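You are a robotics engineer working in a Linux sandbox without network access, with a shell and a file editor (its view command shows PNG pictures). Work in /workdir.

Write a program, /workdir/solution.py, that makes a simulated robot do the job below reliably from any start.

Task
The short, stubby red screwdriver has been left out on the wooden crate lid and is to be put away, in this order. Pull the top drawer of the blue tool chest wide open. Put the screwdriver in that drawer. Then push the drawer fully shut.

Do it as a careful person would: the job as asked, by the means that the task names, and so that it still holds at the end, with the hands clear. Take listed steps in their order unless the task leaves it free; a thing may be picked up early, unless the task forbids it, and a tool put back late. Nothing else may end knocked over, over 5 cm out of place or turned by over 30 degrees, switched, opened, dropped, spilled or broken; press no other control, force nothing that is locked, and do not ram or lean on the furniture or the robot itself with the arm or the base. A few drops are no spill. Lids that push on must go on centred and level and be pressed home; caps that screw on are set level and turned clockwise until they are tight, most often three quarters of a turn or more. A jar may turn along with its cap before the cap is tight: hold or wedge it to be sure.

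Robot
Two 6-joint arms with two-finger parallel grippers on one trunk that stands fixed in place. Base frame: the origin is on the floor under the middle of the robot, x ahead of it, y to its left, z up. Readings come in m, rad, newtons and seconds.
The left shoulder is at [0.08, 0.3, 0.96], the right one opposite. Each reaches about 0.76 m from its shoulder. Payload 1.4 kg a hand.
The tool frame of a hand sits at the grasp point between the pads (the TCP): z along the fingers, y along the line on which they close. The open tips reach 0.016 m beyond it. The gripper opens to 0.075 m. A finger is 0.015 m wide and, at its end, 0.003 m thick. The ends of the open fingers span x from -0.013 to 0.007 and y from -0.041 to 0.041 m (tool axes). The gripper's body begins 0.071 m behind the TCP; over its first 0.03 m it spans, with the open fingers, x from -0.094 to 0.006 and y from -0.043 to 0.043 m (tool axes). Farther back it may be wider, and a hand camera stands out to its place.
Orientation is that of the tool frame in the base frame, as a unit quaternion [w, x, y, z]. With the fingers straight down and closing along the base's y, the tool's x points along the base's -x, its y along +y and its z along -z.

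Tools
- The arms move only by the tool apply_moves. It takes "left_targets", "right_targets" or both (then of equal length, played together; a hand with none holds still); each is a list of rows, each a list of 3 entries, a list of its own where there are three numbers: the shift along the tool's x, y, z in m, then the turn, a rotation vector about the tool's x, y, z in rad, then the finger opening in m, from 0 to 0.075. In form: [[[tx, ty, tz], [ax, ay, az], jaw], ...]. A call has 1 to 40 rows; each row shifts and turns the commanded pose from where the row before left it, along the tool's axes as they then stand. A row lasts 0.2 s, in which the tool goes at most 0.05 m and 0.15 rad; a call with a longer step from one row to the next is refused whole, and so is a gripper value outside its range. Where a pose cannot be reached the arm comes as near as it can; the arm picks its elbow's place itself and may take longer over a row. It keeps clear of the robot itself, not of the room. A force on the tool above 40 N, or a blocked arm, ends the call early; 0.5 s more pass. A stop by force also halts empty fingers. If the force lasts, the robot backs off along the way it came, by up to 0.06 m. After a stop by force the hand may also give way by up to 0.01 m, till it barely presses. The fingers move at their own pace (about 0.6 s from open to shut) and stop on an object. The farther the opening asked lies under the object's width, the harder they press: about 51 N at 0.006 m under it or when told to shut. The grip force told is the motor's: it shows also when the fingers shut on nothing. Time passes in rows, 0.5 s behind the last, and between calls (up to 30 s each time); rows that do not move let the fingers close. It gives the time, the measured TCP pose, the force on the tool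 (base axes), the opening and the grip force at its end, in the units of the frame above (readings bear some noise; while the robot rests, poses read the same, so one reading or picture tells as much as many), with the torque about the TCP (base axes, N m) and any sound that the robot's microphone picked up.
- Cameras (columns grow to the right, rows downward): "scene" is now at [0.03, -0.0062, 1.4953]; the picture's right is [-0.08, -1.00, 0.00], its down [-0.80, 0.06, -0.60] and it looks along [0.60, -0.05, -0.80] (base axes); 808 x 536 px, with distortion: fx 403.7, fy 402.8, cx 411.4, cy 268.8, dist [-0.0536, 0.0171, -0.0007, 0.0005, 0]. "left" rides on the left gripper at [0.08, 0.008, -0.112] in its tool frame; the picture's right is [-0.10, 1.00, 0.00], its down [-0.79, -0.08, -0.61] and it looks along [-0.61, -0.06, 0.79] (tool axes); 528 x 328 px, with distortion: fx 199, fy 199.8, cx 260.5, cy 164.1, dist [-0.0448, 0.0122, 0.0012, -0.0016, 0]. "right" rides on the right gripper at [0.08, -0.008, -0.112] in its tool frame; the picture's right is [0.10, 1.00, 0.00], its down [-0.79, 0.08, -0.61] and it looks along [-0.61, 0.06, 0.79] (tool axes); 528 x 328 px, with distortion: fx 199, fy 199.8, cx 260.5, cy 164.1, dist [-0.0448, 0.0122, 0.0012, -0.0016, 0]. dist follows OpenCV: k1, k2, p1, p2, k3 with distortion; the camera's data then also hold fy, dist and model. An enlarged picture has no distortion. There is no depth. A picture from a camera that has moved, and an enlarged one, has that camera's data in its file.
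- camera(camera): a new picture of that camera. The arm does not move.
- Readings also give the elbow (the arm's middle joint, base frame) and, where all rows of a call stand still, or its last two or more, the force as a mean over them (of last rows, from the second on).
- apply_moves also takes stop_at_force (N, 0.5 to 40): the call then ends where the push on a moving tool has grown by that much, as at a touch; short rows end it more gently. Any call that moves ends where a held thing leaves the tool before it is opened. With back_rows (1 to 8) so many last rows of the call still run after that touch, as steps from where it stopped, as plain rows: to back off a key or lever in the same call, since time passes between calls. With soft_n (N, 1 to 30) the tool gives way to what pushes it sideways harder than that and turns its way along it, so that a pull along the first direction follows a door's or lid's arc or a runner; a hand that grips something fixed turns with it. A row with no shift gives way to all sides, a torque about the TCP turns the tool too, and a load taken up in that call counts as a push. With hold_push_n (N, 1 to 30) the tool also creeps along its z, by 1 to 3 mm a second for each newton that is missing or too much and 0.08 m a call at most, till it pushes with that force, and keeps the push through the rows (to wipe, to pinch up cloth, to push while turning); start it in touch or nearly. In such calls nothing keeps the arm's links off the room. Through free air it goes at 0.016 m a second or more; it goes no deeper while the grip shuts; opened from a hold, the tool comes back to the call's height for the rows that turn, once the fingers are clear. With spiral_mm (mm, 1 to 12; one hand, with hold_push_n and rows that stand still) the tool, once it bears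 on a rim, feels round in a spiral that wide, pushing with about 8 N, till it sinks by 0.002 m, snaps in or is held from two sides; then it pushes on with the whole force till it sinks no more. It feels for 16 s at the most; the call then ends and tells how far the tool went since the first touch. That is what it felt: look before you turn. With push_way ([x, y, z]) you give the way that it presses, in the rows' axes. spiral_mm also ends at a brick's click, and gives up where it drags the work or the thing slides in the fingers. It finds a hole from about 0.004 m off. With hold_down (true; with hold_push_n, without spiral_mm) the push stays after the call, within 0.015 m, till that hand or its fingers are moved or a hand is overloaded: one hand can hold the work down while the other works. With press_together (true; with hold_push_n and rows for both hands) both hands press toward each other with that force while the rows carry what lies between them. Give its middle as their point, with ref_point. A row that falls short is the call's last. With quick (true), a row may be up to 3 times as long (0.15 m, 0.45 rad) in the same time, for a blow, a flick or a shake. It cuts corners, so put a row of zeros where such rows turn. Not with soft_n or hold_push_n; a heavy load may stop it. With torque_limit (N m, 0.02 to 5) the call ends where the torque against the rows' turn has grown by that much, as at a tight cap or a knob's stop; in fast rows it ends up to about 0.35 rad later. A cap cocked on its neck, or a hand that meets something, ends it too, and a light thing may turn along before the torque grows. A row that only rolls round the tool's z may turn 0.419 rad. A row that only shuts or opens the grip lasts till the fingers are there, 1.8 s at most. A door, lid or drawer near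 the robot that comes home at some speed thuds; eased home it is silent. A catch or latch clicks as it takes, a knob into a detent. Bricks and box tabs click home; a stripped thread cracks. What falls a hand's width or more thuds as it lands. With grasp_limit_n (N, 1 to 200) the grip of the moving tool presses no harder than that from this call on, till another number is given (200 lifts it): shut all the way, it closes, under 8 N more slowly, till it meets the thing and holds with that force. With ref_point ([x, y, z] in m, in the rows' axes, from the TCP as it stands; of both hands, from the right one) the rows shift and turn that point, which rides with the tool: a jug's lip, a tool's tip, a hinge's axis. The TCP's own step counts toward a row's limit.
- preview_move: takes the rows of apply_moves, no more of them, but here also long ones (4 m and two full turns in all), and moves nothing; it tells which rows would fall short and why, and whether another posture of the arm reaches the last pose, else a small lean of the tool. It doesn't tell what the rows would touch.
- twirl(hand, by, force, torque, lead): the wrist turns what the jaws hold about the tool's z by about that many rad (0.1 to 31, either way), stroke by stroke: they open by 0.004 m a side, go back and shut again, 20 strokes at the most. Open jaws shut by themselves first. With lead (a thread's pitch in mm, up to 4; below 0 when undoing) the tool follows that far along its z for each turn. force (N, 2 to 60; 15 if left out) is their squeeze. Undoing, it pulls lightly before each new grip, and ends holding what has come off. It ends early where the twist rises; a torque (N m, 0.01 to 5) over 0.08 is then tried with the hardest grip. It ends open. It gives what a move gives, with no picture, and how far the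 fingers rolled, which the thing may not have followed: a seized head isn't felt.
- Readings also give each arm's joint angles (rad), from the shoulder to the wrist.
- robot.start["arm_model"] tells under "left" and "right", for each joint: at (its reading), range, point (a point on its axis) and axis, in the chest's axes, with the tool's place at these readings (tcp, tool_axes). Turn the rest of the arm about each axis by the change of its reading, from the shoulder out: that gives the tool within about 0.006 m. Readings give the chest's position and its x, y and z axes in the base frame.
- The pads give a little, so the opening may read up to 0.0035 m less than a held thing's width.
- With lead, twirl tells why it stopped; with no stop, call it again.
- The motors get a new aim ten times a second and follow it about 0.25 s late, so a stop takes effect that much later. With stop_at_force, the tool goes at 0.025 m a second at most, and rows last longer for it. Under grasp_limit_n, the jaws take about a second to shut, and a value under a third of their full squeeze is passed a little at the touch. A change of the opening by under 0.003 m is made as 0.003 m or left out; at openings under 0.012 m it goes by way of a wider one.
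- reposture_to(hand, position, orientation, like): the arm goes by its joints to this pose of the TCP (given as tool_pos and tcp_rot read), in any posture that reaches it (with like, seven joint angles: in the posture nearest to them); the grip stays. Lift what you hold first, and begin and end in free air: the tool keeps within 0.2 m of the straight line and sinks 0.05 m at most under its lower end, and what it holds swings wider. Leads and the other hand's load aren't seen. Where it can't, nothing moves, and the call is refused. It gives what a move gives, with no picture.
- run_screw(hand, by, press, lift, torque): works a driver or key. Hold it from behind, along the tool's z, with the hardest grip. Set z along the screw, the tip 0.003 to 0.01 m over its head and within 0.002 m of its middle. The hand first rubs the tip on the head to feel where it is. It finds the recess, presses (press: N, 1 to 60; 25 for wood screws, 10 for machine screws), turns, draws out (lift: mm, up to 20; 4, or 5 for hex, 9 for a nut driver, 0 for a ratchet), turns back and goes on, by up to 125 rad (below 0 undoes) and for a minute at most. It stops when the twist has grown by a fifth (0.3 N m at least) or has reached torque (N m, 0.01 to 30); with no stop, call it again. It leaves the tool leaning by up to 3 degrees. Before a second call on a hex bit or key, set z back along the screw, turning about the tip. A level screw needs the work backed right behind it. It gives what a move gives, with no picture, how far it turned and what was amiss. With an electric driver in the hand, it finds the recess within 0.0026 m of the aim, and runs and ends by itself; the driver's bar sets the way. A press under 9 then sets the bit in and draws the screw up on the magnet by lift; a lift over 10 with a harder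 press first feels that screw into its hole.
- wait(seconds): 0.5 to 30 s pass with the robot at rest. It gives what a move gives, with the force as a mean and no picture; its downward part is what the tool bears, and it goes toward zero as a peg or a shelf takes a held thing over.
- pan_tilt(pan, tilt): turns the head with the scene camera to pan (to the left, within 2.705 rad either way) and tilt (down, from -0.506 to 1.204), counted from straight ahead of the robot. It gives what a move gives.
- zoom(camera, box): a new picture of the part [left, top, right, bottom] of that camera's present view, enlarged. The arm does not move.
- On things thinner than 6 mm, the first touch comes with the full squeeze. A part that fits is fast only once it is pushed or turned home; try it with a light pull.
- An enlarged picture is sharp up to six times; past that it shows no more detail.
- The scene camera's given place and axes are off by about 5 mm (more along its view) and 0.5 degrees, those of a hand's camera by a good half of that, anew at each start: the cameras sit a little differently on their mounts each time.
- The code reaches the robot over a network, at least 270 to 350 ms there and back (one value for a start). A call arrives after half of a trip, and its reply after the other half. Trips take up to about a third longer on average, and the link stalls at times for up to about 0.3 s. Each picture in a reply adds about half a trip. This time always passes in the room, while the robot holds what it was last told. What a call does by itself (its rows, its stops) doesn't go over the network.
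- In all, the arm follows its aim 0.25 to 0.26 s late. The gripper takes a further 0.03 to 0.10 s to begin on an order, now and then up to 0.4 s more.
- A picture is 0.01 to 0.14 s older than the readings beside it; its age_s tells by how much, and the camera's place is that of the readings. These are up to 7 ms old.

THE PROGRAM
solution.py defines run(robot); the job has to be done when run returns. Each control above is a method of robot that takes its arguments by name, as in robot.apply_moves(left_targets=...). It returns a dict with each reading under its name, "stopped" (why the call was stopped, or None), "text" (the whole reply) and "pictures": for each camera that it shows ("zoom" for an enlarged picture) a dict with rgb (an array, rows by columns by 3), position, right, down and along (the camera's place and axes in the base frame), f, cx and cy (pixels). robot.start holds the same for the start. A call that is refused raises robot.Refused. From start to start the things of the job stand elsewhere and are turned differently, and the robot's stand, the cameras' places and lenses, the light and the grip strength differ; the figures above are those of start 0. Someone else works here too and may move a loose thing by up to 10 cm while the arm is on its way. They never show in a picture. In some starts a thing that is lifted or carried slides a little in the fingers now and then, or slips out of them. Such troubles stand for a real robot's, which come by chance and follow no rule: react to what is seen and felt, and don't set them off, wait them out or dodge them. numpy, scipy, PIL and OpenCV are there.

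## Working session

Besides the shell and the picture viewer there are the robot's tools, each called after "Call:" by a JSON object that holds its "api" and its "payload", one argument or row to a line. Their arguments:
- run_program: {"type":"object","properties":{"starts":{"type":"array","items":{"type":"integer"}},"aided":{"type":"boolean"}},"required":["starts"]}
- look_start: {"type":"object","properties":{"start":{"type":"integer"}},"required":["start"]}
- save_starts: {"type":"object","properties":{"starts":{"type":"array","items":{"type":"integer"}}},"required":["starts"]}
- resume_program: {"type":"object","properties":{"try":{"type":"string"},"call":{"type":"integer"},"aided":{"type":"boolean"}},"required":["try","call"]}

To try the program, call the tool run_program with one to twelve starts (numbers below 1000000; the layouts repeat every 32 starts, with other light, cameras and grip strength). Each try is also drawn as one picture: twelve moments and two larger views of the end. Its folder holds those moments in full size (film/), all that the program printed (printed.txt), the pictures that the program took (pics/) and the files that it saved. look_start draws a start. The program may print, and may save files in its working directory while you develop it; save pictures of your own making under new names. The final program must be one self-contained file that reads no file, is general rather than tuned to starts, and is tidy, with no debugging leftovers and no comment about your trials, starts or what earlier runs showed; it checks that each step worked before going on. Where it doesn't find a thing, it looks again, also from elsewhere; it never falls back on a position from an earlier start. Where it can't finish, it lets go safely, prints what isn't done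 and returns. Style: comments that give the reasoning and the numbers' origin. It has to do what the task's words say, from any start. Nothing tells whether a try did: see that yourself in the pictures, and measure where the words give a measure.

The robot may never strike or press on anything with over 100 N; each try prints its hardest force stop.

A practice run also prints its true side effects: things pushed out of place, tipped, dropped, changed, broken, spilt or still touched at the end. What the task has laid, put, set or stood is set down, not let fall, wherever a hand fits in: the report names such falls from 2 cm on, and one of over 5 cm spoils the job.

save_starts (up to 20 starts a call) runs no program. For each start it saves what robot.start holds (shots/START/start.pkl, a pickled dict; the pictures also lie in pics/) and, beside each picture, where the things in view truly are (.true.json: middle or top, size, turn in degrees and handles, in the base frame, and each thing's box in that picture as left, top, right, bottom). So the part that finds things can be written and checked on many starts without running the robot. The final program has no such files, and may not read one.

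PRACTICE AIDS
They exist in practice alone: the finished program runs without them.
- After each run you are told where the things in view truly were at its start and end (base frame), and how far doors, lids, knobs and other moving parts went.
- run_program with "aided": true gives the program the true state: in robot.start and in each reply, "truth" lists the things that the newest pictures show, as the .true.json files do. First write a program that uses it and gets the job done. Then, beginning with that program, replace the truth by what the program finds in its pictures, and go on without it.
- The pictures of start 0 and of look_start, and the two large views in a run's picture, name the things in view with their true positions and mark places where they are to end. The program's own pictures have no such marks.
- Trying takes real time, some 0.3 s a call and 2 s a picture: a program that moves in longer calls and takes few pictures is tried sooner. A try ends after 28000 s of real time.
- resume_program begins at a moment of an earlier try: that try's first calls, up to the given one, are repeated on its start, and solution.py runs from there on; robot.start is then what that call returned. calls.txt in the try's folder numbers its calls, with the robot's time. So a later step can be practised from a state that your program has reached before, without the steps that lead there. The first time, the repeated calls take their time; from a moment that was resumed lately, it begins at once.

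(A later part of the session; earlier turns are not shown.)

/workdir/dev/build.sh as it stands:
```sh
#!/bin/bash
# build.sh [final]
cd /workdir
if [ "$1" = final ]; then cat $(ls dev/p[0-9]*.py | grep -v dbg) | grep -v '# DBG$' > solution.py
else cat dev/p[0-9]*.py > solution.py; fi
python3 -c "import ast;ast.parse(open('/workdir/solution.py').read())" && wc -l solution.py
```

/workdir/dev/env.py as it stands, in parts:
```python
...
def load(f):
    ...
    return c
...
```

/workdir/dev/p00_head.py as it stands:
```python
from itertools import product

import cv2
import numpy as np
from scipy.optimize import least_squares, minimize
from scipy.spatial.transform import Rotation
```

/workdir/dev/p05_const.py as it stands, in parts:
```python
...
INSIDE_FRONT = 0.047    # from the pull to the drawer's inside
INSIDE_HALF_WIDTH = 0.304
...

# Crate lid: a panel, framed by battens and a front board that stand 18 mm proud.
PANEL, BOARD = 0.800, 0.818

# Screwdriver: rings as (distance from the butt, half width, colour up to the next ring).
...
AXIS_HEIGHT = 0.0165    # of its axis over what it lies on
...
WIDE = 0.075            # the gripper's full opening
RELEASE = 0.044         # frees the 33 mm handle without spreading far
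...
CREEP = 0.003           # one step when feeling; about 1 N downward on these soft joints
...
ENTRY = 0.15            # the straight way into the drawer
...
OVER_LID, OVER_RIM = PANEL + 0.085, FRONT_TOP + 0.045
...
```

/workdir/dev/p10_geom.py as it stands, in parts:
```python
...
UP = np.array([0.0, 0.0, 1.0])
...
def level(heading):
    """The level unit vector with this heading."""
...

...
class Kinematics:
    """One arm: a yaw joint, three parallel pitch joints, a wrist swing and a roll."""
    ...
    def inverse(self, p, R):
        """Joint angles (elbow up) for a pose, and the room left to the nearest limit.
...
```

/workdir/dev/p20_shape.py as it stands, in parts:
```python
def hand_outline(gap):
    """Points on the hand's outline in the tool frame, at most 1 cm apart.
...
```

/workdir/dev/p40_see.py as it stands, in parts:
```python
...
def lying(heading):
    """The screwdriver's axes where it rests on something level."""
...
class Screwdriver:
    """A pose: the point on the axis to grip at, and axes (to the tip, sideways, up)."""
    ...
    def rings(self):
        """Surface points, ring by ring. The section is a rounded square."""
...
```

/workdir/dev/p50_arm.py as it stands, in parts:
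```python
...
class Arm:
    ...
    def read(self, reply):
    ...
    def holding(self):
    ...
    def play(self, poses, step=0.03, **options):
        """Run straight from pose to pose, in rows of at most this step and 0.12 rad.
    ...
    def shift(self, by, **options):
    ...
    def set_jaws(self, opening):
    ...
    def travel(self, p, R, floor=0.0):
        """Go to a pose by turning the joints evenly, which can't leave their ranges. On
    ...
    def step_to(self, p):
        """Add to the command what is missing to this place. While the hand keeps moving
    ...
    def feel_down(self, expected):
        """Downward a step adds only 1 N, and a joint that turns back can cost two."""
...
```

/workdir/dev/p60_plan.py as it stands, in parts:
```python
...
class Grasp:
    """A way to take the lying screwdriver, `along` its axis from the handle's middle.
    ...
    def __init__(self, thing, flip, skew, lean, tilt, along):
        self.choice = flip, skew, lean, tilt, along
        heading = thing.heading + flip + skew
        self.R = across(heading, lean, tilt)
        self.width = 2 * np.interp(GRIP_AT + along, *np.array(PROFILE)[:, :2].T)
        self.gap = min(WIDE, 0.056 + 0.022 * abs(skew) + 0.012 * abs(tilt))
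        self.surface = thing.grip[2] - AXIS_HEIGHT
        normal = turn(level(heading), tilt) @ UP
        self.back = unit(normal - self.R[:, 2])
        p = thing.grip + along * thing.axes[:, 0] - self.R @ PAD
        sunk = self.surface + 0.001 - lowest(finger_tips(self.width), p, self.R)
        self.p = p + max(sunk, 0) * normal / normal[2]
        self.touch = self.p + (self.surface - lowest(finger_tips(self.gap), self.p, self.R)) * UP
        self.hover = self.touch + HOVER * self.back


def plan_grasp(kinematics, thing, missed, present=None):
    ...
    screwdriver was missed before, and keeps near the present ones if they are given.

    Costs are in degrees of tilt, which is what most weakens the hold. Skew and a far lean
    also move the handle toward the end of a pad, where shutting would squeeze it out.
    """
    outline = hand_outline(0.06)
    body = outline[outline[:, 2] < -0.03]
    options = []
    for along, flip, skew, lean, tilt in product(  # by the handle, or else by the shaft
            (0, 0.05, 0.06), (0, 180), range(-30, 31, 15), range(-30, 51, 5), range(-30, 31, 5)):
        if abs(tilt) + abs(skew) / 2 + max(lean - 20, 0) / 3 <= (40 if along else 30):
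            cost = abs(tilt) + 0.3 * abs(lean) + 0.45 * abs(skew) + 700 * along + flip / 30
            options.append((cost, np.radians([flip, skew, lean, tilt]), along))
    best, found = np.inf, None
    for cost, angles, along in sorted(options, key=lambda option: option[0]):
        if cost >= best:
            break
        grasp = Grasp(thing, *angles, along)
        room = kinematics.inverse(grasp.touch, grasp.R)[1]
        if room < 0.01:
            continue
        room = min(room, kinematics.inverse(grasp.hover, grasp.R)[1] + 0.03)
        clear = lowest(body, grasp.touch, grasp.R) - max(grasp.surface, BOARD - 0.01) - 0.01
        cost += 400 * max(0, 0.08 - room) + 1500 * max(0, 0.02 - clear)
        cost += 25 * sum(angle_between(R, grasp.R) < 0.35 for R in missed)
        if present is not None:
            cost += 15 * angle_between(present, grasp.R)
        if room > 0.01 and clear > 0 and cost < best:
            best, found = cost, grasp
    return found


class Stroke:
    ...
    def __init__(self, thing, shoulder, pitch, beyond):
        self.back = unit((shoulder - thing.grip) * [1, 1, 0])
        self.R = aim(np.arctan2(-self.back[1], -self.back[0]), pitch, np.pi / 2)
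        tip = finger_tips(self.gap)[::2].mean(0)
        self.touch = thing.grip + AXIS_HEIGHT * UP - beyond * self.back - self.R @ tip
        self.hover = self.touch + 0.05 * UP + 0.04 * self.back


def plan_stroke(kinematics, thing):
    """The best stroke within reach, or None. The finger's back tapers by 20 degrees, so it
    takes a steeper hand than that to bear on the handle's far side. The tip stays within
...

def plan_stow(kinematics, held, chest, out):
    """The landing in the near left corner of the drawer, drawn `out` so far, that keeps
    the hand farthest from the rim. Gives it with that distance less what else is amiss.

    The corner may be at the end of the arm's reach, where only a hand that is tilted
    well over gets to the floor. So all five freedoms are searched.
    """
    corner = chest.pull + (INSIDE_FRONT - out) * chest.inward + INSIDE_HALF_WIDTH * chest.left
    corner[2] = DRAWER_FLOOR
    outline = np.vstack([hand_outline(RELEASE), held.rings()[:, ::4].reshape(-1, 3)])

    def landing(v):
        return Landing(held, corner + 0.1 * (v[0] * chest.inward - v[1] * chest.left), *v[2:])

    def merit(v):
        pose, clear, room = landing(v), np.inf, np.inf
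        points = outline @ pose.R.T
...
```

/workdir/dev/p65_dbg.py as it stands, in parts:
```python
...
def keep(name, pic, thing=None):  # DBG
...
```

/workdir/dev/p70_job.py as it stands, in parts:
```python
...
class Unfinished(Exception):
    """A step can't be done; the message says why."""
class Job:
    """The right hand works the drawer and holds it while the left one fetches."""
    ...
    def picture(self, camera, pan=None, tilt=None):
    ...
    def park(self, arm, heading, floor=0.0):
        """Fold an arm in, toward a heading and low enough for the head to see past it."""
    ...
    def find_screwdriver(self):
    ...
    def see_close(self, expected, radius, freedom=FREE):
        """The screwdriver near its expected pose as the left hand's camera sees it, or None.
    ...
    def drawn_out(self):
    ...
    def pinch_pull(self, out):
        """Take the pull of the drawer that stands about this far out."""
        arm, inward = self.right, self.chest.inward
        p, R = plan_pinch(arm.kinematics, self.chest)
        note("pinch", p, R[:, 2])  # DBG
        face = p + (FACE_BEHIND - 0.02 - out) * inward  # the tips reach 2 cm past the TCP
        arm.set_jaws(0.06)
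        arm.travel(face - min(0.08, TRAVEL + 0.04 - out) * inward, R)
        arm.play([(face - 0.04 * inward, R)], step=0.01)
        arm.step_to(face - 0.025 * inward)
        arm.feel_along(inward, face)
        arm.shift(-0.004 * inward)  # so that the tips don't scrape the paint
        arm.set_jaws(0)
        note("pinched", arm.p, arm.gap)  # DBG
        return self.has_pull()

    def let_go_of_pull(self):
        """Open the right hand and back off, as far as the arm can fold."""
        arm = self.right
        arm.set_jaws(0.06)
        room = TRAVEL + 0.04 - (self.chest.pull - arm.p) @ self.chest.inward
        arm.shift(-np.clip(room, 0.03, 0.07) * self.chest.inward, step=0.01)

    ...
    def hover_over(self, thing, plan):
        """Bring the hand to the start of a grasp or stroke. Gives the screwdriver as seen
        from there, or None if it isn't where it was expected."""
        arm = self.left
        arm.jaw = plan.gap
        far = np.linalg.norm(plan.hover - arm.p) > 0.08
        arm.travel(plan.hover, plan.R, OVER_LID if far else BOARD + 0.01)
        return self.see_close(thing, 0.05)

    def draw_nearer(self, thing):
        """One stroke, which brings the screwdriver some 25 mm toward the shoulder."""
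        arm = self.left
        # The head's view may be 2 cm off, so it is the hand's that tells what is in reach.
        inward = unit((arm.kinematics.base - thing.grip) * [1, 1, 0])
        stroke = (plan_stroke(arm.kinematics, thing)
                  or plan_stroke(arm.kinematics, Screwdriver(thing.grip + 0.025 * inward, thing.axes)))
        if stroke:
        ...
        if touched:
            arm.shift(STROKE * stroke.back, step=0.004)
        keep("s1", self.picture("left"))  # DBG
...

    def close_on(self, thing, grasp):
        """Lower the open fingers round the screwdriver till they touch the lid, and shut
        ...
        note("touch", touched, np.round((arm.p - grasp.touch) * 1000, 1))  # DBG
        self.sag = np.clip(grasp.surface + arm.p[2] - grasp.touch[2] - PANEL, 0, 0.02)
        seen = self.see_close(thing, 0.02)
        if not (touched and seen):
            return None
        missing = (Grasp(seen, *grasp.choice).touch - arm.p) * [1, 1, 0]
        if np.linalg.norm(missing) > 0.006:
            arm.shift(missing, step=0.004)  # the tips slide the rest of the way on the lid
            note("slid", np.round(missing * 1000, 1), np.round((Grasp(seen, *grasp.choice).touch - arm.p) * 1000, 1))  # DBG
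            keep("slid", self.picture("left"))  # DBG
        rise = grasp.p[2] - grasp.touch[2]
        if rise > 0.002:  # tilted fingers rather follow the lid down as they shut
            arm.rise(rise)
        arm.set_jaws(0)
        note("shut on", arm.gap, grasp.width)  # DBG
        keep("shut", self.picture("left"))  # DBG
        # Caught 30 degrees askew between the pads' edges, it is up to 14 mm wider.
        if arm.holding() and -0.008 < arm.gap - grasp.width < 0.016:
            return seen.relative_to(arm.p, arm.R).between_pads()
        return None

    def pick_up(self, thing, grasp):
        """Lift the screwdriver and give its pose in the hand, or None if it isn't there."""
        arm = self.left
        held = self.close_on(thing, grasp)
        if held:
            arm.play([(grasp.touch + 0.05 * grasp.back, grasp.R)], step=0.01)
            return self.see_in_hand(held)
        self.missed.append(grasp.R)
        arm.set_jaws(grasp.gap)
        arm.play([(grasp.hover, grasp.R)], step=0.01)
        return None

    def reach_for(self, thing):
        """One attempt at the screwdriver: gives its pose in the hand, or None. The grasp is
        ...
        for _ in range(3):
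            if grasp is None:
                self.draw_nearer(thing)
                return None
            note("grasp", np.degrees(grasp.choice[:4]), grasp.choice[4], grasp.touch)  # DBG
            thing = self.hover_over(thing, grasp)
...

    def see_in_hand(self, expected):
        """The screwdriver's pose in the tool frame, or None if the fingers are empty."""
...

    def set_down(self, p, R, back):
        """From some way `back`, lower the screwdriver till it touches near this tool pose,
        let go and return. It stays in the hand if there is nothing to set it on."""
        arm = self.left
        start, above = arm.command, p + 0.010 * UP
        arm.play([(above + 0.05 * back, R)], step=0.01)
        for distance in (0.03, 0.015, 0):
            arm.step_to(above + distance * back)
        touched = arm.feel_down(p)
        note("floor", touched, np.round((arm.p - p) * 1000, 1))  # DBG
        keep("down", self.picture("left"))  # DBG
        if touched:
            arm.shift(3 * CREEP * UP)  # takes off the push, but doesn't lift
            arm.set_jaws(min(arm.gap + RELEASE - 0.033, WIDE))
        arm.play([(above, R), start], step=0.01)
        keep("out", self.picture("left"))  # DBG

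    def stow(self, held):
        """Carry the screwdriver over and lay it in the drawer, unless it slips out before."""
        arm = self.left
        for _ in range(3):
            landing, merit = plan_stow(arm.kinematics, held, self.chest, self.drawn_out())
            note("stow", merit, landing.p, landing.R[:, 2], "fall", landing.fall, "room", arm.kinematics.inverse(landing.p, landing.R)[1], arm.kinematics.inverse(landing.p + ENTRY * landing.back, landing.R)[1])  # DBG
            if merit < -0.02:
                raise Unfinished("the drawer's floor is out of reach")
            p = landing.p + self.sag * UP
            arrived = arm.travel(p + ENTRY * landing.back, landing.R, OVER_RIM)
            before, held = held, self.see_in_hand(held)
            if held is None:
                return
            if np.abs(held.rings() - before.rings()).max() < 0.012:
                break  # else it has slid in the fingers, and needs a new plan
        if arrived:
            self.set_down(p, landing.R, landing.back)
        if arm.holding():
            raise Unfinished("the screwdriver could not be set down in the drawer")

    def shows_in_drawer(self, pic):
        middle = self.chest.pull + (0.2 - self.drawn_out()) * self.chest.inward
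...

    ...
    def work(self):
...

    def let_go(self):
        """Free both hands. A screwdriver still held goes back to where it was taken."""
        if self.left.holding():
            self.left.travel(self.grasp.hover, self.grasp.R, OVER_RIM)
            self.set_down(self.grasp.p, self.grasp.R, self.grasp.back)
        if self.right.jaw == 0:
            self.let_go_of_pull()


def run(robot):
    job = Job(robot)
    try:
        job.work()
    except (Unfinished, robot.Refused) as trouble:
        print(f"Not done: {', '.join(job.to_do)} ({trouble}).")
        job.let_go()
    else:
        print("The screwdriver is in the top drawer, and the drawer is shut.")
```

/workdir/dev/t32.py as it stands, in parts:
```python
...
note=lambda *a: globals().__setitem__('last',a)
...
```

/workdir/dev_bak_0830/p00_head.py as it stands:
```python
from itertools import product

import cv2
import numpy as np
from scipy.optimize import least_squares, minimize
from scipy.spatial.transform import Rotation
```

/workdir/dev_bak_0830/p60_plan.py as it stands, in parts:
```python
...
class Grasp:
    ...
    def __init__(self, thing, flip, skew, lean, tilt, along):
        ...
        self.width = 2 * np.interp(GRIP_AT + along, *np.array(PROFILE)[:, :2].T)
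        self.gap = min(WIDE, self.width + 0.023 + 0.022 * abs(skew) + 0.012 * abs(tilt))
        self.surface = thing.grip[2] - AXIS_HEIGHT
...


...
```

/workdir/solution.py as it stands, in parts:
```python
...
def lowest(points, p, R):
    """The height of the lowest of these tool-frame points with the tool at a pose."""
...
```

```bash
cd /workdir; python3 - <<'EOF'
p=open('dev/p60_plan.py').read()
p=p.replace("self.gap = min(WIDE, 0.056 + 0.022 * abs(skew) + 0.012 * abs(tilt))","self.gap = min(WIDE, self.width + 0.023 + 0.022 * abs(skew) + 0.012 * abs(tilt))")
p=p.replace('''    for along, flip, skew, lean, tilt in product(  # by the handle, or else by the shaft
            (0, 0.05, 0.06), (0, 180), range(-30, 31, 15), range(-30, 51, 5), range(-30, 31, 5)):
        if abs(tilt) + abs(skew) / 2 + max(lean - 20, 0) / 3 <= (40 if along else 30):
            cost = abs(tilt) + 0.3 * abs(lean) + 0.45 * abs(skew) + 700 * along + flip / 30
            options.append((cost, np.radians([flip, skew, lean, tilt]), along))
''','''    # By the handle from either end, or by the shaft from its tip. Past a lean of 50 degrees
    # the camera would touch the lid.
    for along, flip, least_lean, limit in ((0, 0, -30, 30), (0, 180, -30, 30),
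                                           (0.05, 180, 20, 40), (0.06, 180, 20, 40)):
        for skew, lean, tilt in product(range(-30, 31, 15), range(least_lean, 51, 5),
                                        range(-30, 31, 5)):
            if abs(tilt) + abs(skew) / 2 + max(lean - 20, 0) / 3 <= limit:
                cost = abs(tilt) + 0.3 * abs(lean) + 0.45 * abs(skew) + 700 * along + flip / 30
                options.append((cost, np.radians([flip, skew, lean, tilt]), along))
''')
p=p.replace('''def plan_stow(kinematics, held, chest, out):
    """The landing in the near left corner of the drawer, drawn `out` so far, that keeps
    the hand farthest from the rim. Gives it with that distance less what else is amiss.
''','''def plan_stow(kinematics, held, chest, out, margin):
    """The landing in the near left corner of the drawer, drawn `out` so far, that keeps
    the hand farthest from the rim and a margin inside it. Gives it with that distance,
    less what else is amiss.
''')
p=p.replace('''    corner = chest.pull + (INSIDE_FRONT - out) * chest.inward + INSIDE_HALF_WIDTH * chest.left
''','''    corner = chest.pull + chest.axes @ [INSIDE_FRONT - out + margin, INSIDE_HALF_WIDTH - margin, 0]
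''')
open('dev/p60_plan.py','w').write(p)

p=open('dev/p70_job.py').read()
a=p.index("        self.sag = np.clip(grasp.surface");b=p.index("        arm.set_jaws(0)\n        note(\"shut on\"")
p=p[:a]+'''        seen = self.see_close(thing, 0.02)
        if not (touched and seen):
            return None
        wanted = Grasp(seen, *grasp.choice)
        missing = wanted.touch - arm.p
        note("missing", np.round(missing * 1000, 1))  # DBG
        self.sag = np.clip(wanted.surface - PANEL, 0, 0.02)
        if missing[2] < -0.025:  # a finger stands on something taller than a batten
            return None
        if np.linalg.norm(missing[:2]) > 0.006:
            arm.shift(missing * [1, 1, 0], step=0.004)  # the tips slide the rest of the way
            note("slid", np.round((wanted.touch - arm.p) * 1000, 1))  # DBG
        # Upright fingers shut just clear of the lid. Tilted ones have to follow it down as
        # they shut, and so has one that stands on a batten.
        rise = grasp.p[2] - grasp.touch[2] + missing[2] * (missing[2] < -0.008)
        if rise > 0.002:
            arm.rise(rise)
        elif rise < -0.002:
            arm.shift((rise - CREEP) * UP)
'''+p[b:]
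a=p.index("        held = self.close_on(thing, grasp)\n");b=p.index("    def reach_for(")
p=p[:a]+'''        held = self.close_on(thing, grasp)
        if held is None:
            self.missed.append(grasp.R)
            arm.play([(arm.p, grasp.R)])  # takes off the push before the fingers open
            arm.set_jaws(grasp.gap)
        arm.play([(arm.p + 0.008 * UP, grasp.R), (grasp.hover, grasp.R)], step=0.01)
        return held and self.see_in_hand(held)

'''+p[b:]
p=p.replace('''            if grasp is None:
                self.draw_nearer(thing)
                return None
''','''            if grasp is None or len(self.missed) > 1:  # too far, or something is in the way
                self.missed = []
                self.draw_nearer(thing)
                return None
''')
a=p.index("    def set_down(");b=p.index("    def shows_in_drawer(")
p=p[:a]+'''    def set_down(self, p, R, back):
        """From some way `back`, lower the screwdriver till it touches near this tool pose,
        let go and return. It stays in the hand if nothing is felt, or if that comes so
        early that it can only be the rim."""
        arm = self.left
        start, above = arm.command, p + 0.010 * UP
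        arm.play([(above + 0.05 * back, R)], step=0.01)
        for distance in (0.03, 0.015, 0):
            arm.step_to(above + distance * back)
        touched = arm.feel_down(p)
        note("floor", touched, np.round((arm.p - p) * 1000, 1))  # DBG
        keep("down", self.picture("left"))  # DBG
        if touched and arm.p[2] - p[2] < 0.025:
            arm.shift(3 * CREEP * UP)  # takes off the push, but doesn't lift
            arm.set_jaws(min(arm.gap + RELEASE - 0.033, WIDE))
        arm.play([(above, R), start], step=0.01)
        keep("out", self.picture("left"))  # DBG

    def stow(self, held):
        """Carry the screwdriver over and lay it in the drawer, unless it slips out before."""
        arm, margin = self.left, 0.0
        for _ in range(6):
            landing, merit = plan_stow(arm.kinematics, held, self.chest, self.drawn_out(), margin)
            note("stow", merit, landing.p, landing.R[:, 2], "fall", landing.fall, "room", arm.kinematics.inverse(landing.p, landing.R)[1], arm.kinematics.inverse(landing.p + ENTRY * landing.back, landing.R)[1])  # DBG
            if merit < -0.02:
                raise Unfinished("the drawer's floor is out of reach")
            p = landing.p + self.sag * UP
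            arrived = arm.travel(p + ENTRY * landing.back, landing.R, OVER_RIM)
            before, held = held, self.see_in_hand(held)
            # If it has slid in the fingers, it needs a new plan.
            if arrived and held and np.abs(held.rings() - before.rings()).max() < 0.012:
                self.set_down(p, landing.R, landing.back)
                margin += 0.01
            if not arm.holding():
                return
        raise Unfinished("the screwdriver could not be set down in the drawer")

'''+p[b:]
p=p.replace("np.clip(room, 0.03, 0.07)","np.clip(room, 0.04, 0.07)")
a=p.index("    def let_go(self):")
p=p[:a]+'''    def let_go(self):
        """Free both hands. A screwdriver still held goes back to where it was taken."""
        if self.right.jaw == 0:
            self.let_go_of_pull()
        if self.left.holding():
            self.left.travel(self.grasp.hover, self.grasp.R, OVER_RIM)
            self.set_down(self.grasp.p, self.grasp.R, self.grasp.back)
        self.park(self.left, 0.5, OVER_RIM)


def run(robot):
    job = Job(robot)
    try:
        job.work()
        print("The screwdriver is in the top drawer, and the drawer is shut.")
    except (Unfinished, robot.Refused) as trouble:
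        print(f"Not done: {', '.join(job.to_do)} ({trouble}).")
        with suppress(robot.Refused):
            job.let_go()
'''
open('dev/p70_job.py','w').write(p)
p=open('dev/p00_head.py').read()
p=p.replace("from itertools","from contextlib import suppress\nfrom itertools")
open('dev/p00_head.py','w').write(p)
EOF
python3 dev/t32.py | head -12; sed -n '/def close_on/,/def reach_for/p' dev/p70_job.py
```

```text
0.560   0   0  20   0   0 |  0   0  25   0   0 |  0   0  35   0   0 |  0   0   0 -15   0 |  0   0   0 -10   0 |  0   0 -10  -5   0 |180   0  25   0   0 |180   0  25   0   0 |180   0  20   0   0 | 0s
0.600   0   0  30   0   0 |  0   0  35   0   0 |  0 -15  40   0   0 |  0   0   0 -20   0 |  0   0   0 -20   0 |180  15  40   0   0 |180   0  40   0   0 |180   0  35   0   0 |180   0  30   0   0 | 1s
0.620   0   0  35   0   0 |  0   0  40   0   0 |  0 -15  40  -5   0 |  0   0   5 -25   0 |  0   0   5 -25   0 |180  15  40   5   0 |180   0  40   5   0 |180   0  40   0   0 |180   0  35   0   0 | 1s
0.640   0   0  40   0   0 |  0   0  40  -5   0 |  0 -30  40  -5   0 |  0   0   5 -30   0 |  0   0   5 -30   0 |180  30  40   5   0 |180  15  40   5   0 |180   0  40   5   0 |180   0  40   0   0 | 1s
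0.660   0   0  45   0   0 |  0   0  45  -5   0 |  0 -30  45  -5   0 |180  15  25  30  50 |  0   0 -10 -30   0 |180  30  45   5   0 |180  15  45   5   0 |180   0  45   5   0 |180   0  45   0   0 | 2s
0.680   0   0  50  -5   0 |  0   0  45 -15   0 |180   0 -15  30   0 |(40, 12)            |180  30  50  15  50 |  0   0 -15 -30   0 |180   0  45  20   0 |180   0  45  15   0 |180   0  40   0  50 | 4s
0.700 (40, 12)            |  0   0  50 -20   0 |(40, 12)            |(40, 12)            |(40, 12)            |180  30  45  15  50 |180  15  45  10  50 |180   0  50  20   0 |180   0  40   0  50 | 4s
0.720 (35, 12)            |(35, 12)            |(35, 12)            |(35, 12)            |(35, 12)            |180  30  50  15  60 |180  15  45  20  50 |180  15  45   5  60 |180   0  45   0  50 | 4s
0.740 (25, 12)            |(25, 12)            |(25, 12)            |(25, 12)            |(25, 12)            |(25, 12)            |180  30  50  15  60 |180   0  45  20  60 |180  15  45 -15  60 | 4s
0.755 (20, 6)             |(20, 6)             |(20, 6)             |(20, 6)             |(20, 6)             |(20, 6)             |(20, 6)             |(20, 6)             |180  30  50 -15  60 | 4s
0.770 (15, 0)             |(15, 0)             |(15, 0)             |(15, 0)             |(15, 0)             |(15, 0)             |(15, 0)             |(15, 0)             |(15, 0)             | 4s
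0.785 None                |None                |None                |None                |None                |None                |None                |None                |None                | 4s
    def close_on(self, thing, grasp):
        """Lower the open fingers round the screwdriver till they touch the lid, and shut
        them. Gives its pose in the tool frame if they have it."""
        arm, self.grasp = self.left, grasp
        note("grasp", np.degrees(grasp.choice[:4]), grasp.choice[4], grasp.touch)  # DBG
        arm.jaw = grasp.gap
        above = grasp.touch + 0.010 * grasp.back
        arm.play([(grasp.hover, grasp.R), (above + 0.025 * grasp.back, grasp.R)], step=0.01)
        for back in (0.012, 0):
            arm.step_to(above + back * grasp.back)
        touched = arm.feel_down(grasp.touch)
        note("touch", touched, np.round((arm.p - grasp.touch) * 1000, 1))  # DBG
        seen = self.see_close(thing, 0.02)
        if not (touched and seen):
            return None
        wanted = Grasp(seen, *grasp.choice)
        missing = wanted.touch - arm.p
        note("missing", np.round(missing * 1000, 1))  # DBG
        self.sag = np.clip(wanted.surface - PANEL, 0, 0.02)
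        if missing[2] < -0.025:  # a finger stands on something taller than a batten
            return None
        if np.linalg.norm(missing[:2]) > 0.006:
            arm.shift(missing * [1, 1, 0], step=0.004)  # the tips slide the rest of the way
            note("slid", np.round((wanted.touch - arm.p) * 1000, 1))  # DBG
        # Upright fingers shut just clear of the lid. Tilted ones have to follow it down as
        # they shut, and so has one that stands on a batten.
        rise = grasp.p[2] - grasp.touch[2] + missing[2] * (missing[2] < -0.008)
        if rise > 0.002:
            arm.rise(rise)
        elif rise < -0.002:
            arm.shift((rise - CREEP) * UP)
        arm.set_jaws(0)
        note("shut on", arm.gap, grasp.width)  # DBG
        keep("shut", self.picture("left"))  # DBG
        # Caught 30 degrees askew between the pads' edges, it is up to 14 mm wider.
        if arm.holding() and -0.008 < arm.gap - grasp.width < 0.016:
            return seen.relative_to(arm.p, arm.R).between_pads()
        return None

    def pick_up(self, thing, grasp):
        """Lift the screwdriver and give its pose in the hand, or None if it isn't there."""
        arm = self.left
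        held = self.close_on(thing, grasp)
        if held is None:
            self.missed.append(grasp.R)
            arm.play([(arm.p, grasp.R)])  # takes off the push before the fingers open
            arm.set_jaws(grasp.gap)
        arm.play([(arm.p + 0.008 * UP, grasp.R), (grasp.hover, grasp.R)], step=0.01)
        return held and self.see_in_hand(held)

    def reach_for(self, thing):
```

```bash
cd /workdir; cat > dev/t34.py <<'EOF'
exec(open('/workdir/dev/env.py').read())
st=pickle.load(open('/workdir/shots/0/start.pkl','rb'))
K=Kinematics(st,'left')
base=np.array([*K.base[:2],.8165]);out=level(.2)
for phi in (120,135,150,165,180):
  for lean,tilt,skew in ((45,0,0),(50,0,0),(55,0,0),(50,15,0),(50,25,0),(50,30,0),(55,25,0),(50,15,30),(50,15,15),(50,-15,-30),(50,-25,0)):
    best=None
    for r in np.arange(.68,.80,.002):
        th=Screwdriver(base+r*out,lying(.2+np.radians(phi)))
        g=Grasp(th,*np.radians([180,skew,lean,tilt]),.06)
        if K.inverse(g.touch,g.R)[1]>.01: best=r,g
    if best:
        r,g=best;o=hand_outline(g.gap);o=o[o[:,2]<-.03];z=g.touch[2]+o@g.R[2];k=z.argmin()
        print(phi,(lean,tilt,skew),'r %.3f'%r,'clear %.3f'%(z[k]-.8),o[k],'at x %.3f'%(g.touch+g.R@o[k])[0])
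EOF
python3 dev/t34.py
```

```text
120 (50, 25, 0) r 0.708 clear 0.017 [ 0.1   -0.018 -0.122] at x 0.590
120 (50, 30, 0) r 0.724 clear 0.016 [ 0.1   -0.018 -0.122] at x 0.605
120 (55, 25, 0) r 0.710 clear 0.003 [ 0.1   -0.018 -0.122] at x 0.596
120 (50, 15, 30) r 0.724 clear 0.019 [ 0.1   -0.018 -0.122] at x 0.568
120 (50, 15, 15) r 0.706 clear 0.018 [ 0.1   -0.018 -0.122] at x 0.564
135 (55, 0, 0) r 0.688 clear 0.003 [ 0.1   -0.018 -0.122] at x 0.538
135 (50, 15, 0) r 0.720 clear 0.017 [ 0.1   -0.018 -0.122] at x 0.568
135 (50, 25, 0) r 0.746 clear 0.017 [ 0.1   -0.018 -0.122] at x 0.593
135 (50, 30, 0) r 0.758 clear 0.016 [ 0.1   -0.018 -0.122] at x 0.604
135 (55, 25, 0) r 0.754 clear 0.003 [ 0.1   -0.018 -0.122] at x 0.604
135 (50, 15, 30) r 0.744 clear 0.019 [ 0.1   -0.018 -0.122] at x 0.574
135 (50, 15, 15) r 0.738 clear 0.018 [ 0.1   -0.018 -0.122] at x 0.571
150 (45, 0, 0) r 0.704 clear 0.032 [ 0.085 -0.018 -0.107] at x 0.553
150 (50, 0, 0) r 0.720 clear 0.017 [ 0.1   -0.018 -0.122] at x 0.547
150 (55, 0, 0) r 0.736 clear 0.003 [ 0.1   -0.018 -0.122] at x 0.563
150 (50, 15, 0) r 0.748 clear 0.017 [ 0.1   -0.018 -0.122] at x 0.574
150 (50, 25, 0) r 0.766 clear 0.017 [ 0.1   -0.018 -0.122] at x 0.592
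150 (50, 30, 0) r 0.776 clear 0.016 [ 0.1   -0.018 -0.122] at x 0.601
150 (55, 25, 0) r 0.778 clear 0.003 [ 0.1   -0.018 -0.122] at x 0.605
150 (50, 15, 30) r 0.748 clear 0.019 [ 0.1   -0.018 -0.122] at x 0.579
150 (50, 15, 15) r 0.754 clear 0.018 [ 0.1   -0.018 -0.122] at x 0.577
165 (45, 0, 0) r 0.728 clear 0.032 [ 0.085 -0.018 -0.107] at x 0.571
165 (50, 0, 0) r 0.746 clear 0.017 [ 0.1   -0.018 -0.122] at x 0.566
165 (55, 0, 0) r 0.762 clear 0.003 [ 0.1   -0.018 -0.122] at x 0.582
165 (50, 15, 0) r 0.760 clear 0.017 [ 0.1   -0.018 -0.122] at x 0.580
165 (50, 25, 0) r 0.768 clear 0.017 [ 0.1   -0.018 -0.122] at x 0.588
165 (50, 30, 0) r 0.774 clear 0.016 [ 0.1   -0.018 -0.122] at x 0.594
165 (55, 25, 0) r 0.784 clear 0.003 [ 0.1   -0.018 -0.122] at x 0.604
165 (50, 15, 30) r 0.734 clear 0.019 [ 0.1   -0.018 -0.122] at x 0.582
165 (50, 15, 15) r 0.752 clear 0.018 [ 0.1   -0.018 -0.122] at x 0.580
165 (50, -25, 0) r 0.718 clear 0.017 [ 0.1    0.018 -0.122] at x 0.541
180 (45, 0, 0) r 0.736 clear 0.032 [ 0.085 -0.018 -0.107] at x 0.587
180 (50, 0, 0) r 0.754 clear 0.017 [ 0.1   -0.018 -0.122] at x 0.583
180 (55, 0, 0) r 0.772 clear 0.003 [ 0.1   -0.018 -0.122] at x 0.601
180 (50, 15, 0) r 0.754 clear 0.017 [ 0.1   -0.018 -0.122] at x 0.583
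180 (50, 25, 0) r 0.752 clear 0.017 [ 0.1   -0.018 -0.122] at x 0.582
180 (50, 30, 0) r 0.752 clear 0.016 [ 0.1   -0.018 -0.122] at x 0.582
180 (55, 25, 0) r 0.770 clear 0.003 [ 0.1   -0.018 -0.122] at x 0.598
180 (50, 15, 30) r 0.702 clear 0.019 [ 0.1   -0.018 -0.122] at x 0.580
180 (50, 15, 15) r 0.734 clear 0.018 [ 0.1   -0.018 -0.122] at x 0.583
180 (50, -15, -30) r 0.702 clear 0.019 [ 0.1    0.018 -0.122] at x 0.540
180 (50, -25, 0) r 0.752 clear 0.017 [ 0.1    0.018 -0.122] at x 0.573
```

```bash
cd /workdir; python3 - <<'EOF'
p=open('dev/p60_plan.py').read()
p=p.replace('''        clear = lowest(body, grasp.touch, grasp.R) - max(grasp.surface, BOARD - 0.01) - 0.01
        cost += 400 * max(0, 0.08 - room) + 1500 * max(0, 0.02 - clear)
''','''        clear = lowest(body, grasp.touch, grasp.R) - grasp.surface  # best well over a batten
        cost += 400 * max(0, 0.08 - room) + 1500 * max(0, BATTEN + 0.016 - clear)
''').replace("room > 0.01 and clear > 0 and","room > 0.01 and clear > BATTEN - 0.003 and")
p=p.replace('''        self.hover = self.touch + 0.05 * UP + 0.04 * self.back
''','''        self.hover = self.touch + 0.05 * UP + 0.04 * self.back
        # The handle slopes down to the tip, so tip first it can't be dragged, only rolled.
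        ahead, side, _ = thing.axes.T @ self.back
        self.way = self.back if ahead < 0 else np.copysign(1, side) * thing.axes[:, 1]
''')
open('dev/p60_plan.py','w').write(p)
p=open('dev/p70_job.py').read()
p=p.replace("STROKE * stroke.back","STROKE * stroke.way").replace("BOARD + 0.01","PANEL + BATTEN + 0.01")
open('dev/p70_job.py','w').write(p)
p=open('dev/p05_const.py').read()
p=p.replace('''# Crate lid: a panel, framed by battens and a front board that stand 18 mm proud.
PANEL, BOARD = 0.800, 0.818
''','''# Crate lid: the height of its panel, and of the battens that frame it over that.
PANEL, BATTEN = 0.800, 0.018
''')
open('dev/p05_const.py','w').write(p)
EOF
grep -n BOARD dev/p*.py; python3 dev/t32.py | head -12
cat > dev/x_batten.py <<'EOF'


def run(robot):
    """Test only: roll the screwdriver against a batten, then pick it up."""
    global plan_stroke
    job = Job(robot)
    arm = job.left
    base = np.array([*arm.kinematics.base[:2], PANEL + AXIS_HEIGHT])
    plain = plan_stroke
    thing = job.find_screwdriver()
    way = np.array([0, -1.0, 0]) if abs(thing.axes[0, 0]) > 0.7 else np.array([-1.0, 0, 0])

    def biased(kinematics, thing):
        s = plain(kinematics, thing)
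        s.way = way
        return s

    plan_stroke = biased
    for _ in range(5):
        before = thing
        job.draw_nearer(thing)
        thing = job.find_screwdriver()
        if (thing.grip - before.grip) @ way < 0.008:
            break
    plan_stroke = plain
    for trial in range(2):
        line, held = "", None
        note("=== recover")
        for k in range(8):
            thing = job.find_screwdriver()
            line += "(%.3f %.3f %.0f)" % (*thing.grip[:2], np.degrees(thing.heading))
            before = len(job.missed)
            held = job.reach_for(thing)
            line += "x" * (len(job.missed) - before)
            if held:
                line += " held %s" % np.r_[np.degrees(job.grasp.choice[:4]), 1000 * job.grasp.choice[4]].round()
                break
        print(line)
        break
EOF
dev/build.sh; cat dev/x_batten.py >> solution.py
```

```text
0.560   0   0  20   0   0 |  0   0  25   0   0 |  0   0  35   0   0 |  0   0   0 -15   0 |  0   0   0 -10   0 |  0   0 -15   0   0 |180   0  25   0   0 |180   0  25   0   0 |180   0  20   0   0 | 0s
0.600   0   0  30   0   0 |  0   0  35   0   0 |  0 -15  40   0   0 |  0   0   0 -20   0 |  0   0   0 -20   0 |  0   0 -15 -10   0 |180   0  40   0   0 |180   0  35   0   0 |180   0  30   0   0 | 0s
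0.620   0   0  35   0   0 |  0   0  40   0   0 |  0 -15  45   0   0 |  0   0   0 -25   0 |  0   0   0 -25   0 |180  15  45   0   0 |180   0  45   0   0 |180   0  40   0   0 |180   0  35   0   0 | 1s
0.640   0   0  40   0   0 |  0   0  45   0   0 |  0 -30  45   0   0 |  0   0   0 -30   0 |  0   0   0 -30   0 |180  30  45   0   0 |180  15  45   0   0 |180   0  45   0   0 |180   0  40   0   0 | 2s
0.660   0   0  45   0   0 |  0   0  45  -5   0 |  0 -30  45  -5   0 |180  15  25  30  50 |  0   0 -10 -30   0 |180  30  45   5   0 |180  15  45   5   0 |180   0  45   5   0 |180   0  45   0   0 | 2s
0.680   0   0  50   0   0 |  0   0  45 -15   0 |180   0 -20  30   0 |(40, 12)            |180  30  50  15  50 |  0   0 -20 -30   0 |180   0  45  20   0 |180   0  45  15   0 |180   0  50   0   0 | 4s
0.700 (40, 12)            |  0   0  50 -20   0 |(40, 12)            |(40, 12)            |(40, 12)            |180  30  45  15  50 |180  15  45  10  50 |180   0  50  20   0 |180   0  40   0  50 | 4s
0.720 (35, 12)            |(35, 12)            |(35, 12)            |(35, 12)            |(35, 12)            |180  30  50  15  60 |180  15  45  20  50 |180  15  45   5  60 |180   0  45   0  50 | 4s
0.740 (25, 12)            |(25, 12)            |(25, 12)            |(25, 12)            |(25, 12)            |(25, 12)            |180  15  50  20  60 |180   0  50  20  50 |180   0  50   0  50 | 5s
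0.755 (20, 6)             |(20, 6)             |(20, 6)             |(20, 6)             |(20, 6)             |(20, 6)             |(20, 6)             |180   0  50  25  60 |180 -15  50  15  60 | 4s
0.770 (15, 0)             |(15, 0)             |(15, 0)             |(15, 0)             |(15, 0)             |(15, 0)             |(15, 0)             |(15, 0)             |(15, 0)             | 5s
0.785 None                |None                |None                |None                |None                |None                |None                |None                |None                | 4s
1168 solution.py
```

Call:
{"api": "run_program", "payload": {
  "starts": [13,14,27,17,0,6]
}}

```text
start 13: the program ran to its end; ended at 77 s after 51 calls; force stops 0; side effects: stubby screwdriver is still touched; picture: runs/018_start13/film.png
truly, at the start (base frame, m): top tool chest drawer middle [0.961, -0.26, 0.872], slid to 0.0 (shut 0.0, open 0.375); stubby screwdriver middle [0.7, 0.32, 0.816], turned 8.0 degrees
truly, at the end (base frame, m): top tool chest drawer middle [0.961, -0.26, 0.872], slid to 0.0 (shut 0.0, open 0.375); stubby screwdriver middle [0.68, 0.319, 0.842], turned 4.0 degrees; bronze bush middle [0.85, 0.4, 0.832], slid to 0.0 (shut 0.0, open 0.012); rod gland middle [0.85, 0.4, 0.815], turned -90.0 degrees; steel parts dish middle [0.78, 0.62, 0.821], turned -90.0 degrees; press ram middle [1.0, 0.4, 1.016], slid to -0.0 (shut 0.0, open 0.06); press button middle [0.977, 0.545, 0.869], slid to -0.0 (shut 0.0, open 0.006); adjustable spanner middle [0.64, 0.75, 0.808], turned -65.0 degrees
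truly, parts that move: top tool chest drawer slides from 0 (shut) to 375 (open) mm: 0 at the start, 0 to 0 on the way, 0 at the end; bronze bush slides from 0 (shut) to 12 (open) mm: 0 at the start, 0 to 0 on the way, 0 at the end; press ram slides from 0 (shut) to 60 (open) mm: -0 at the start, -0 to -0 on the way, -0 at the end; press button slides from 0 (shut) to 6 (open) mm: -0 at the start, -0 to -0 on the way, -0 at the end
(0.679 0.316 -1) held [ 0.  0. 35.  0.  0.]

start 14: the program ran to its end; ended at 192 s after 115 calls; force stops 0; side effects: stubby screwdriver is still touched; picture: runs/018_start14/film.png
truly, at the start (base frame, m): top tool chest drawer middle [0.961, -0.26, 0.872], slid to 0.0 (shut 0.0, open 0.375); stubby screwdriver middle [0.65, 0.422, 0.816], turned 103.0 degrees
truly, at the end (base frame, m): top tool chest drawer middle [0.961, -0.26, 0.872], slid to 0.0 (shut 0.0, open 0.375); stubby screwdriver middle [0.583, 0.418, 0.844], turned 83.0 degrees; steel parts dish middle [0.78, 0.551, 0.821], turned -90.0 degrees; bronze bush middle [0.85, 0.4, 0.832], slid to 0.0 (shut 0.0, open 0.012); rod gland middle [0.85, 0.4, 0.815], turned -90.0 degrees; adjustable spanner middle [0.64, 0.681, 0.808], turned -65.0 degrees; pressure switch middle [0.82, 0.671, 0.83], turned -90.0 degrees; press button middle [0.977, 0.545, 0.869], slid to -0.0 (shut 0.0, open 0.006); press ram middle [1.0, 0.4, 1.016], slid to -0.0 (shut 0.0, open 0.06)
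truly, parts that move: top tool chest drawer slides from 0 (shut) to 375 (open) mm: 0 at the start, 0 to 0 on the way, 0 at the end; bronze bush slides from 0 (shut) to 12 (open) mm: 0 at the start, 0 to 0 on the way, 0 at the end; press button slides from 0 (shut) to 6 (open) mm: -0 at the start, -0 to -0 on the way, -0 at the end; press ram slides from 0 (shut) to 60 (open) mm: -0 at the start, -0 to -0 on the way, -0 at the end
(0.585 0.386 89) held [ 0.  0. 10. -5.  0.]

start 27: the program ran to its end; ended at 248 s after 162 calls; force stops 0; side effects: stubby screwdriver is still touched; picture: runs/018_start27/film.png
truly, at the start (base frame, m): top tool chest drawer middle [0.961, -0.26, 0.872], slid to 0.0 (shut 0.0, open 0.375); stubby screwdriver middle [0.703, 0.421, 0.816], turned 83.0 degrees
truly, at the end (base frame, m): top tool chest drawer middle [0.961, -0.26, 0.872], slid to 0.0 (shut 0.0, open 0.375); stubby screwdriver middle [0.586, 0.438, 0.864], turned 91.0 degrees; bronze bush middle [0.85, 0.4, 0.832], slid to 0.0 (shut 0.0, open 0.012); rod gland middle [0.85, 0.4, 0.815], turned -90.0 degrees; steel parts dish middle [0.814, 0.58, 0.821], turned -90.0 degrees; adjustable spanner middle [0.674, 0.71, 0.808], turned -65.0 degrees; pressure switch middle [0.854, 0.7, 0.83], turned -90.0 degrees; press button middle [0.977, 0.545, 0.869], slid to -0.0 (shut 0.0, open 0.006); press ram middle [1.0, 0.4, 1.016], slid to -0.0 (shut 0.0, open 0.06)
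truly, parts that move: top tool chest drawer slides from 0 (shut) to 375 (open) mm: 0 at the start, 0 to 0 on the way, 0 at the end; bronze bush slides from 0 (shut) to 12 (open) mm: 0 at the start, 0 to 0 on the way, 0 at the end; press button slides from 0 (shut) to 6 (open) mm: -0 at the start, -0 to -0 on the way, -0 at the end; press ram slides from 0 (shut) to 60 (open) mm: -0 at the start, -0 to -0 on the way, -0 at the end; pressure knob turns from 0 (shut) to 270 (open) degrees: 0 at the start, 0 to 0 on the way, 0 at the end
(0.597 0.413 90) held [  0.   0.   0. -15.   0.]

start 17: the program ran to its end; ended at 94 s after 57 calls; force stops 0; side effects: stubby screwdriver is still touched; picture: runs/018_start17/film.png
truly, at the start (base frame, m): top tool chest drawer middle [0.961, -0.21, 0.872], slid to 0.0 (shut 0.0, open 0.375); stubby screwdriver middle [0.661, 0.393, 0.816], turned 170.0 degrees
truly, at the end (base frame, m): top tool chest drawer middle [0.961, -0.21, 0.872], slid to 0.0 (shut 0.0, open 0.375); stubby screwdriver middle [0.707, 0.409, 0.851], turned 157.0 degrees; bronze bush middle [0.85, 0.45, 0.832], slid to 0.0 (shut 0.0, open 0.012); rod gland middle [0.85, 0.45, 0.815], turned -90.0 degrees; steel parts dish middle [0.834, 0.63, 0.821], turned -90.0 degrees; adjustable spanner middle [0.694, 0.76, 0.808], turned -65.0 degrees; press button middle [0.977, 0.595, 0.869], slid to -0.0 (shut 0.0, open 0.006); press ram middle [1.0, 0.45, 1.016], slid to -0.0 (shut 0.0, open 0.06); pressure switch middle [0.874, 0.75, 0.83], turned -90.0 degrees; brass blanking cap middle [0.985, 0.72, 0.868], turned -90.0 degrees
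truly, parts that move: top tool chest drawer slides from 0 (shut) to 375 (open) mm: 0 at the start, 0 to 0 on the way, 0 at the end; bronze bush slides from 0 (shut) to 12 (open) mm: 0 at the start, 0 to 0 on the way, 0 at the end; press ram slides from 0 (shut) to 60 (open) mm: -0 at the start, -0 to -0 on the way, -0 at the end; press button slides from 0 (shut) to 6 (open) mm: -0 at the start, -0 to -0 on the way, -0 at the end
(0.673 0.377 153)(0.731 0.382 143) held [180.  15.  45.  10.  50.]

start 0: the program ran to its end; ended at 197 s after 124 calls; force stops 0; side effects: stubby screwdriver is still touched; picture: runs/018_start0/film.png
truly, at the start (base frame, m): top tool chest drawer middle [0.961, -0.36, 0.872], slid to 0.0 (shut 0.0, open 0.375); stubby screwdriver middle [0.67, 0.364, 0.816], turned -82.0 degrees; adjustable spanner middle [0.64, 0.639, 0.808], turned -65.0 degrees; steel parts dish middle [0.78, 0.509, 0.821], turned -90.0 degrees
truly, at the end (base frame, m): top tool chest drawer middle [0.961, -0.36, 0.872], slid to 0.0 (shut 0.0, open 0.375); stubby screwdriver middle [0.6, 0.339, 0.852], turned -107.0 degrees; steel parts dish middle [0.78, 0.509, 0.821], turned -90.0 degrees; bronze bush middle [0.85, 0.3, 0.832], slid to 0.0 (shut 0.0, open 0.012); rod gland middle [0.85, 0.3, 0.815], turned -90.0 degrees; adjustable spanner middle [0.64, 0.639, 0.808], turned -65.0 degrees; pressure switch middle [0.82, 0.629, 0.83], turned -90.0 degrees; press button middle [0.977, 0.445, 0.869], slid to -0.0 (shut 0.0, open 0.006); press ram middle [1.0, 0.3, 1.016], slid to -0.0 (shut 0.0, open 0.06); brass blanking cap middle [0.985, 0.57, 0.868], turned -90.0 degrees
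truly, parts that move: top tool chest drawer slides from 0 (shut) to 375 (open) mm: 0 at the start, 0 to 0 on the way, 0 at the end; bronze bush slides from 0 (shut) to 12 (open) mm: 0 at the start, 0 to 0 on the way, 0 at the end; press button slides from 0 (shut) to 6 (open) mm: -0 at the start, -0 to -0 on the way, -0 at the end; press ram slides from 0 (shut) to 60 (open) mm: -0 at the start, -0 to -0 on the way, -0 at the end; pressure knob turns from 0 (shut) to 270 (open) degrees: 0 at the start, 0 to 0 on the way, 0 at the end
(0.627 0.376 -110) held [ 0.  0. -5. 10.  0.]

start 6: the program ran to its end; ended at 162 s after 108 calls; force stops 0; side effects: stubby screwdriver is still touched; picture: runs/018_start6/film.png
truly, at the start (base frame, m): top tool chest drawer middle [0.961, -0.36, 0.872], slid to 0.0 (shut 0.0, open 0.375); adjustable spanner middle [0.64, 0.647, 0.808], turned -65.0 degrees; steel parts dish middle [0.78, 0.517, 0.821], turned -90.0 degrees
truly, at the end (base frame, m): top tool chest drawer middle [0.961, -0.36, 0.872], slid to 0.0 (shut 0.0, open 0.375); stubby screwdriver middle [0.587, 0.427, 0.851], turned 92.0 degrees; steel parts dish middle [0.78, 0.517, 0.821], turned -90.0 degrees; adjustable spanner middle [0.64, 0.647, 0.808], turned -65.0 degrees; bronze bush middle [0.85, 0.3, 0.832], slid to 0.0 (shut 0.0, open 0.012); rod gland middle [0.85, 0.3, 0.815], turned -90.0 degrees; pressure switch middle [0.82, 0.637, 0.83], turned -90.0 degrees; press button middle [0.977, 0.445, 0.869], slid to -0.0 (shut 0.0, open 0.006); rag middle [0.399, 0.77, 0.829], its own corners [[0.413, 0.778, 0.818], [0.494, 0.711, 0.821], [0.348, 0.677, 0.855], [0.314, 0.828, 0.821]], 50% lying open; brass blanking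 cap middle [0.985, 0.57, 0.868], turned -90.0 degrees
truly, parts that move: top tool chest drawer slides from 0 (shut) to 375 (open) mm: 0 at the start, 0 to 0 on the way, 0 at the end; bronze bush slides from 0 (shut) to 12 (open) mm: 0 at the start, 0 to 0 on the way, 0 at the end; press button slides from 0 (shut) to 6 (open) mm: -0 at the start, -0 to -0 on the way, -0 at the end; press ram slides from 0 (shut) to 60 (open) mm: -0 at the start, -0 to -0 on the way, -0 at the end
(0.599 0.405 89) held [  0.   0.   0. -15.   0.]
```

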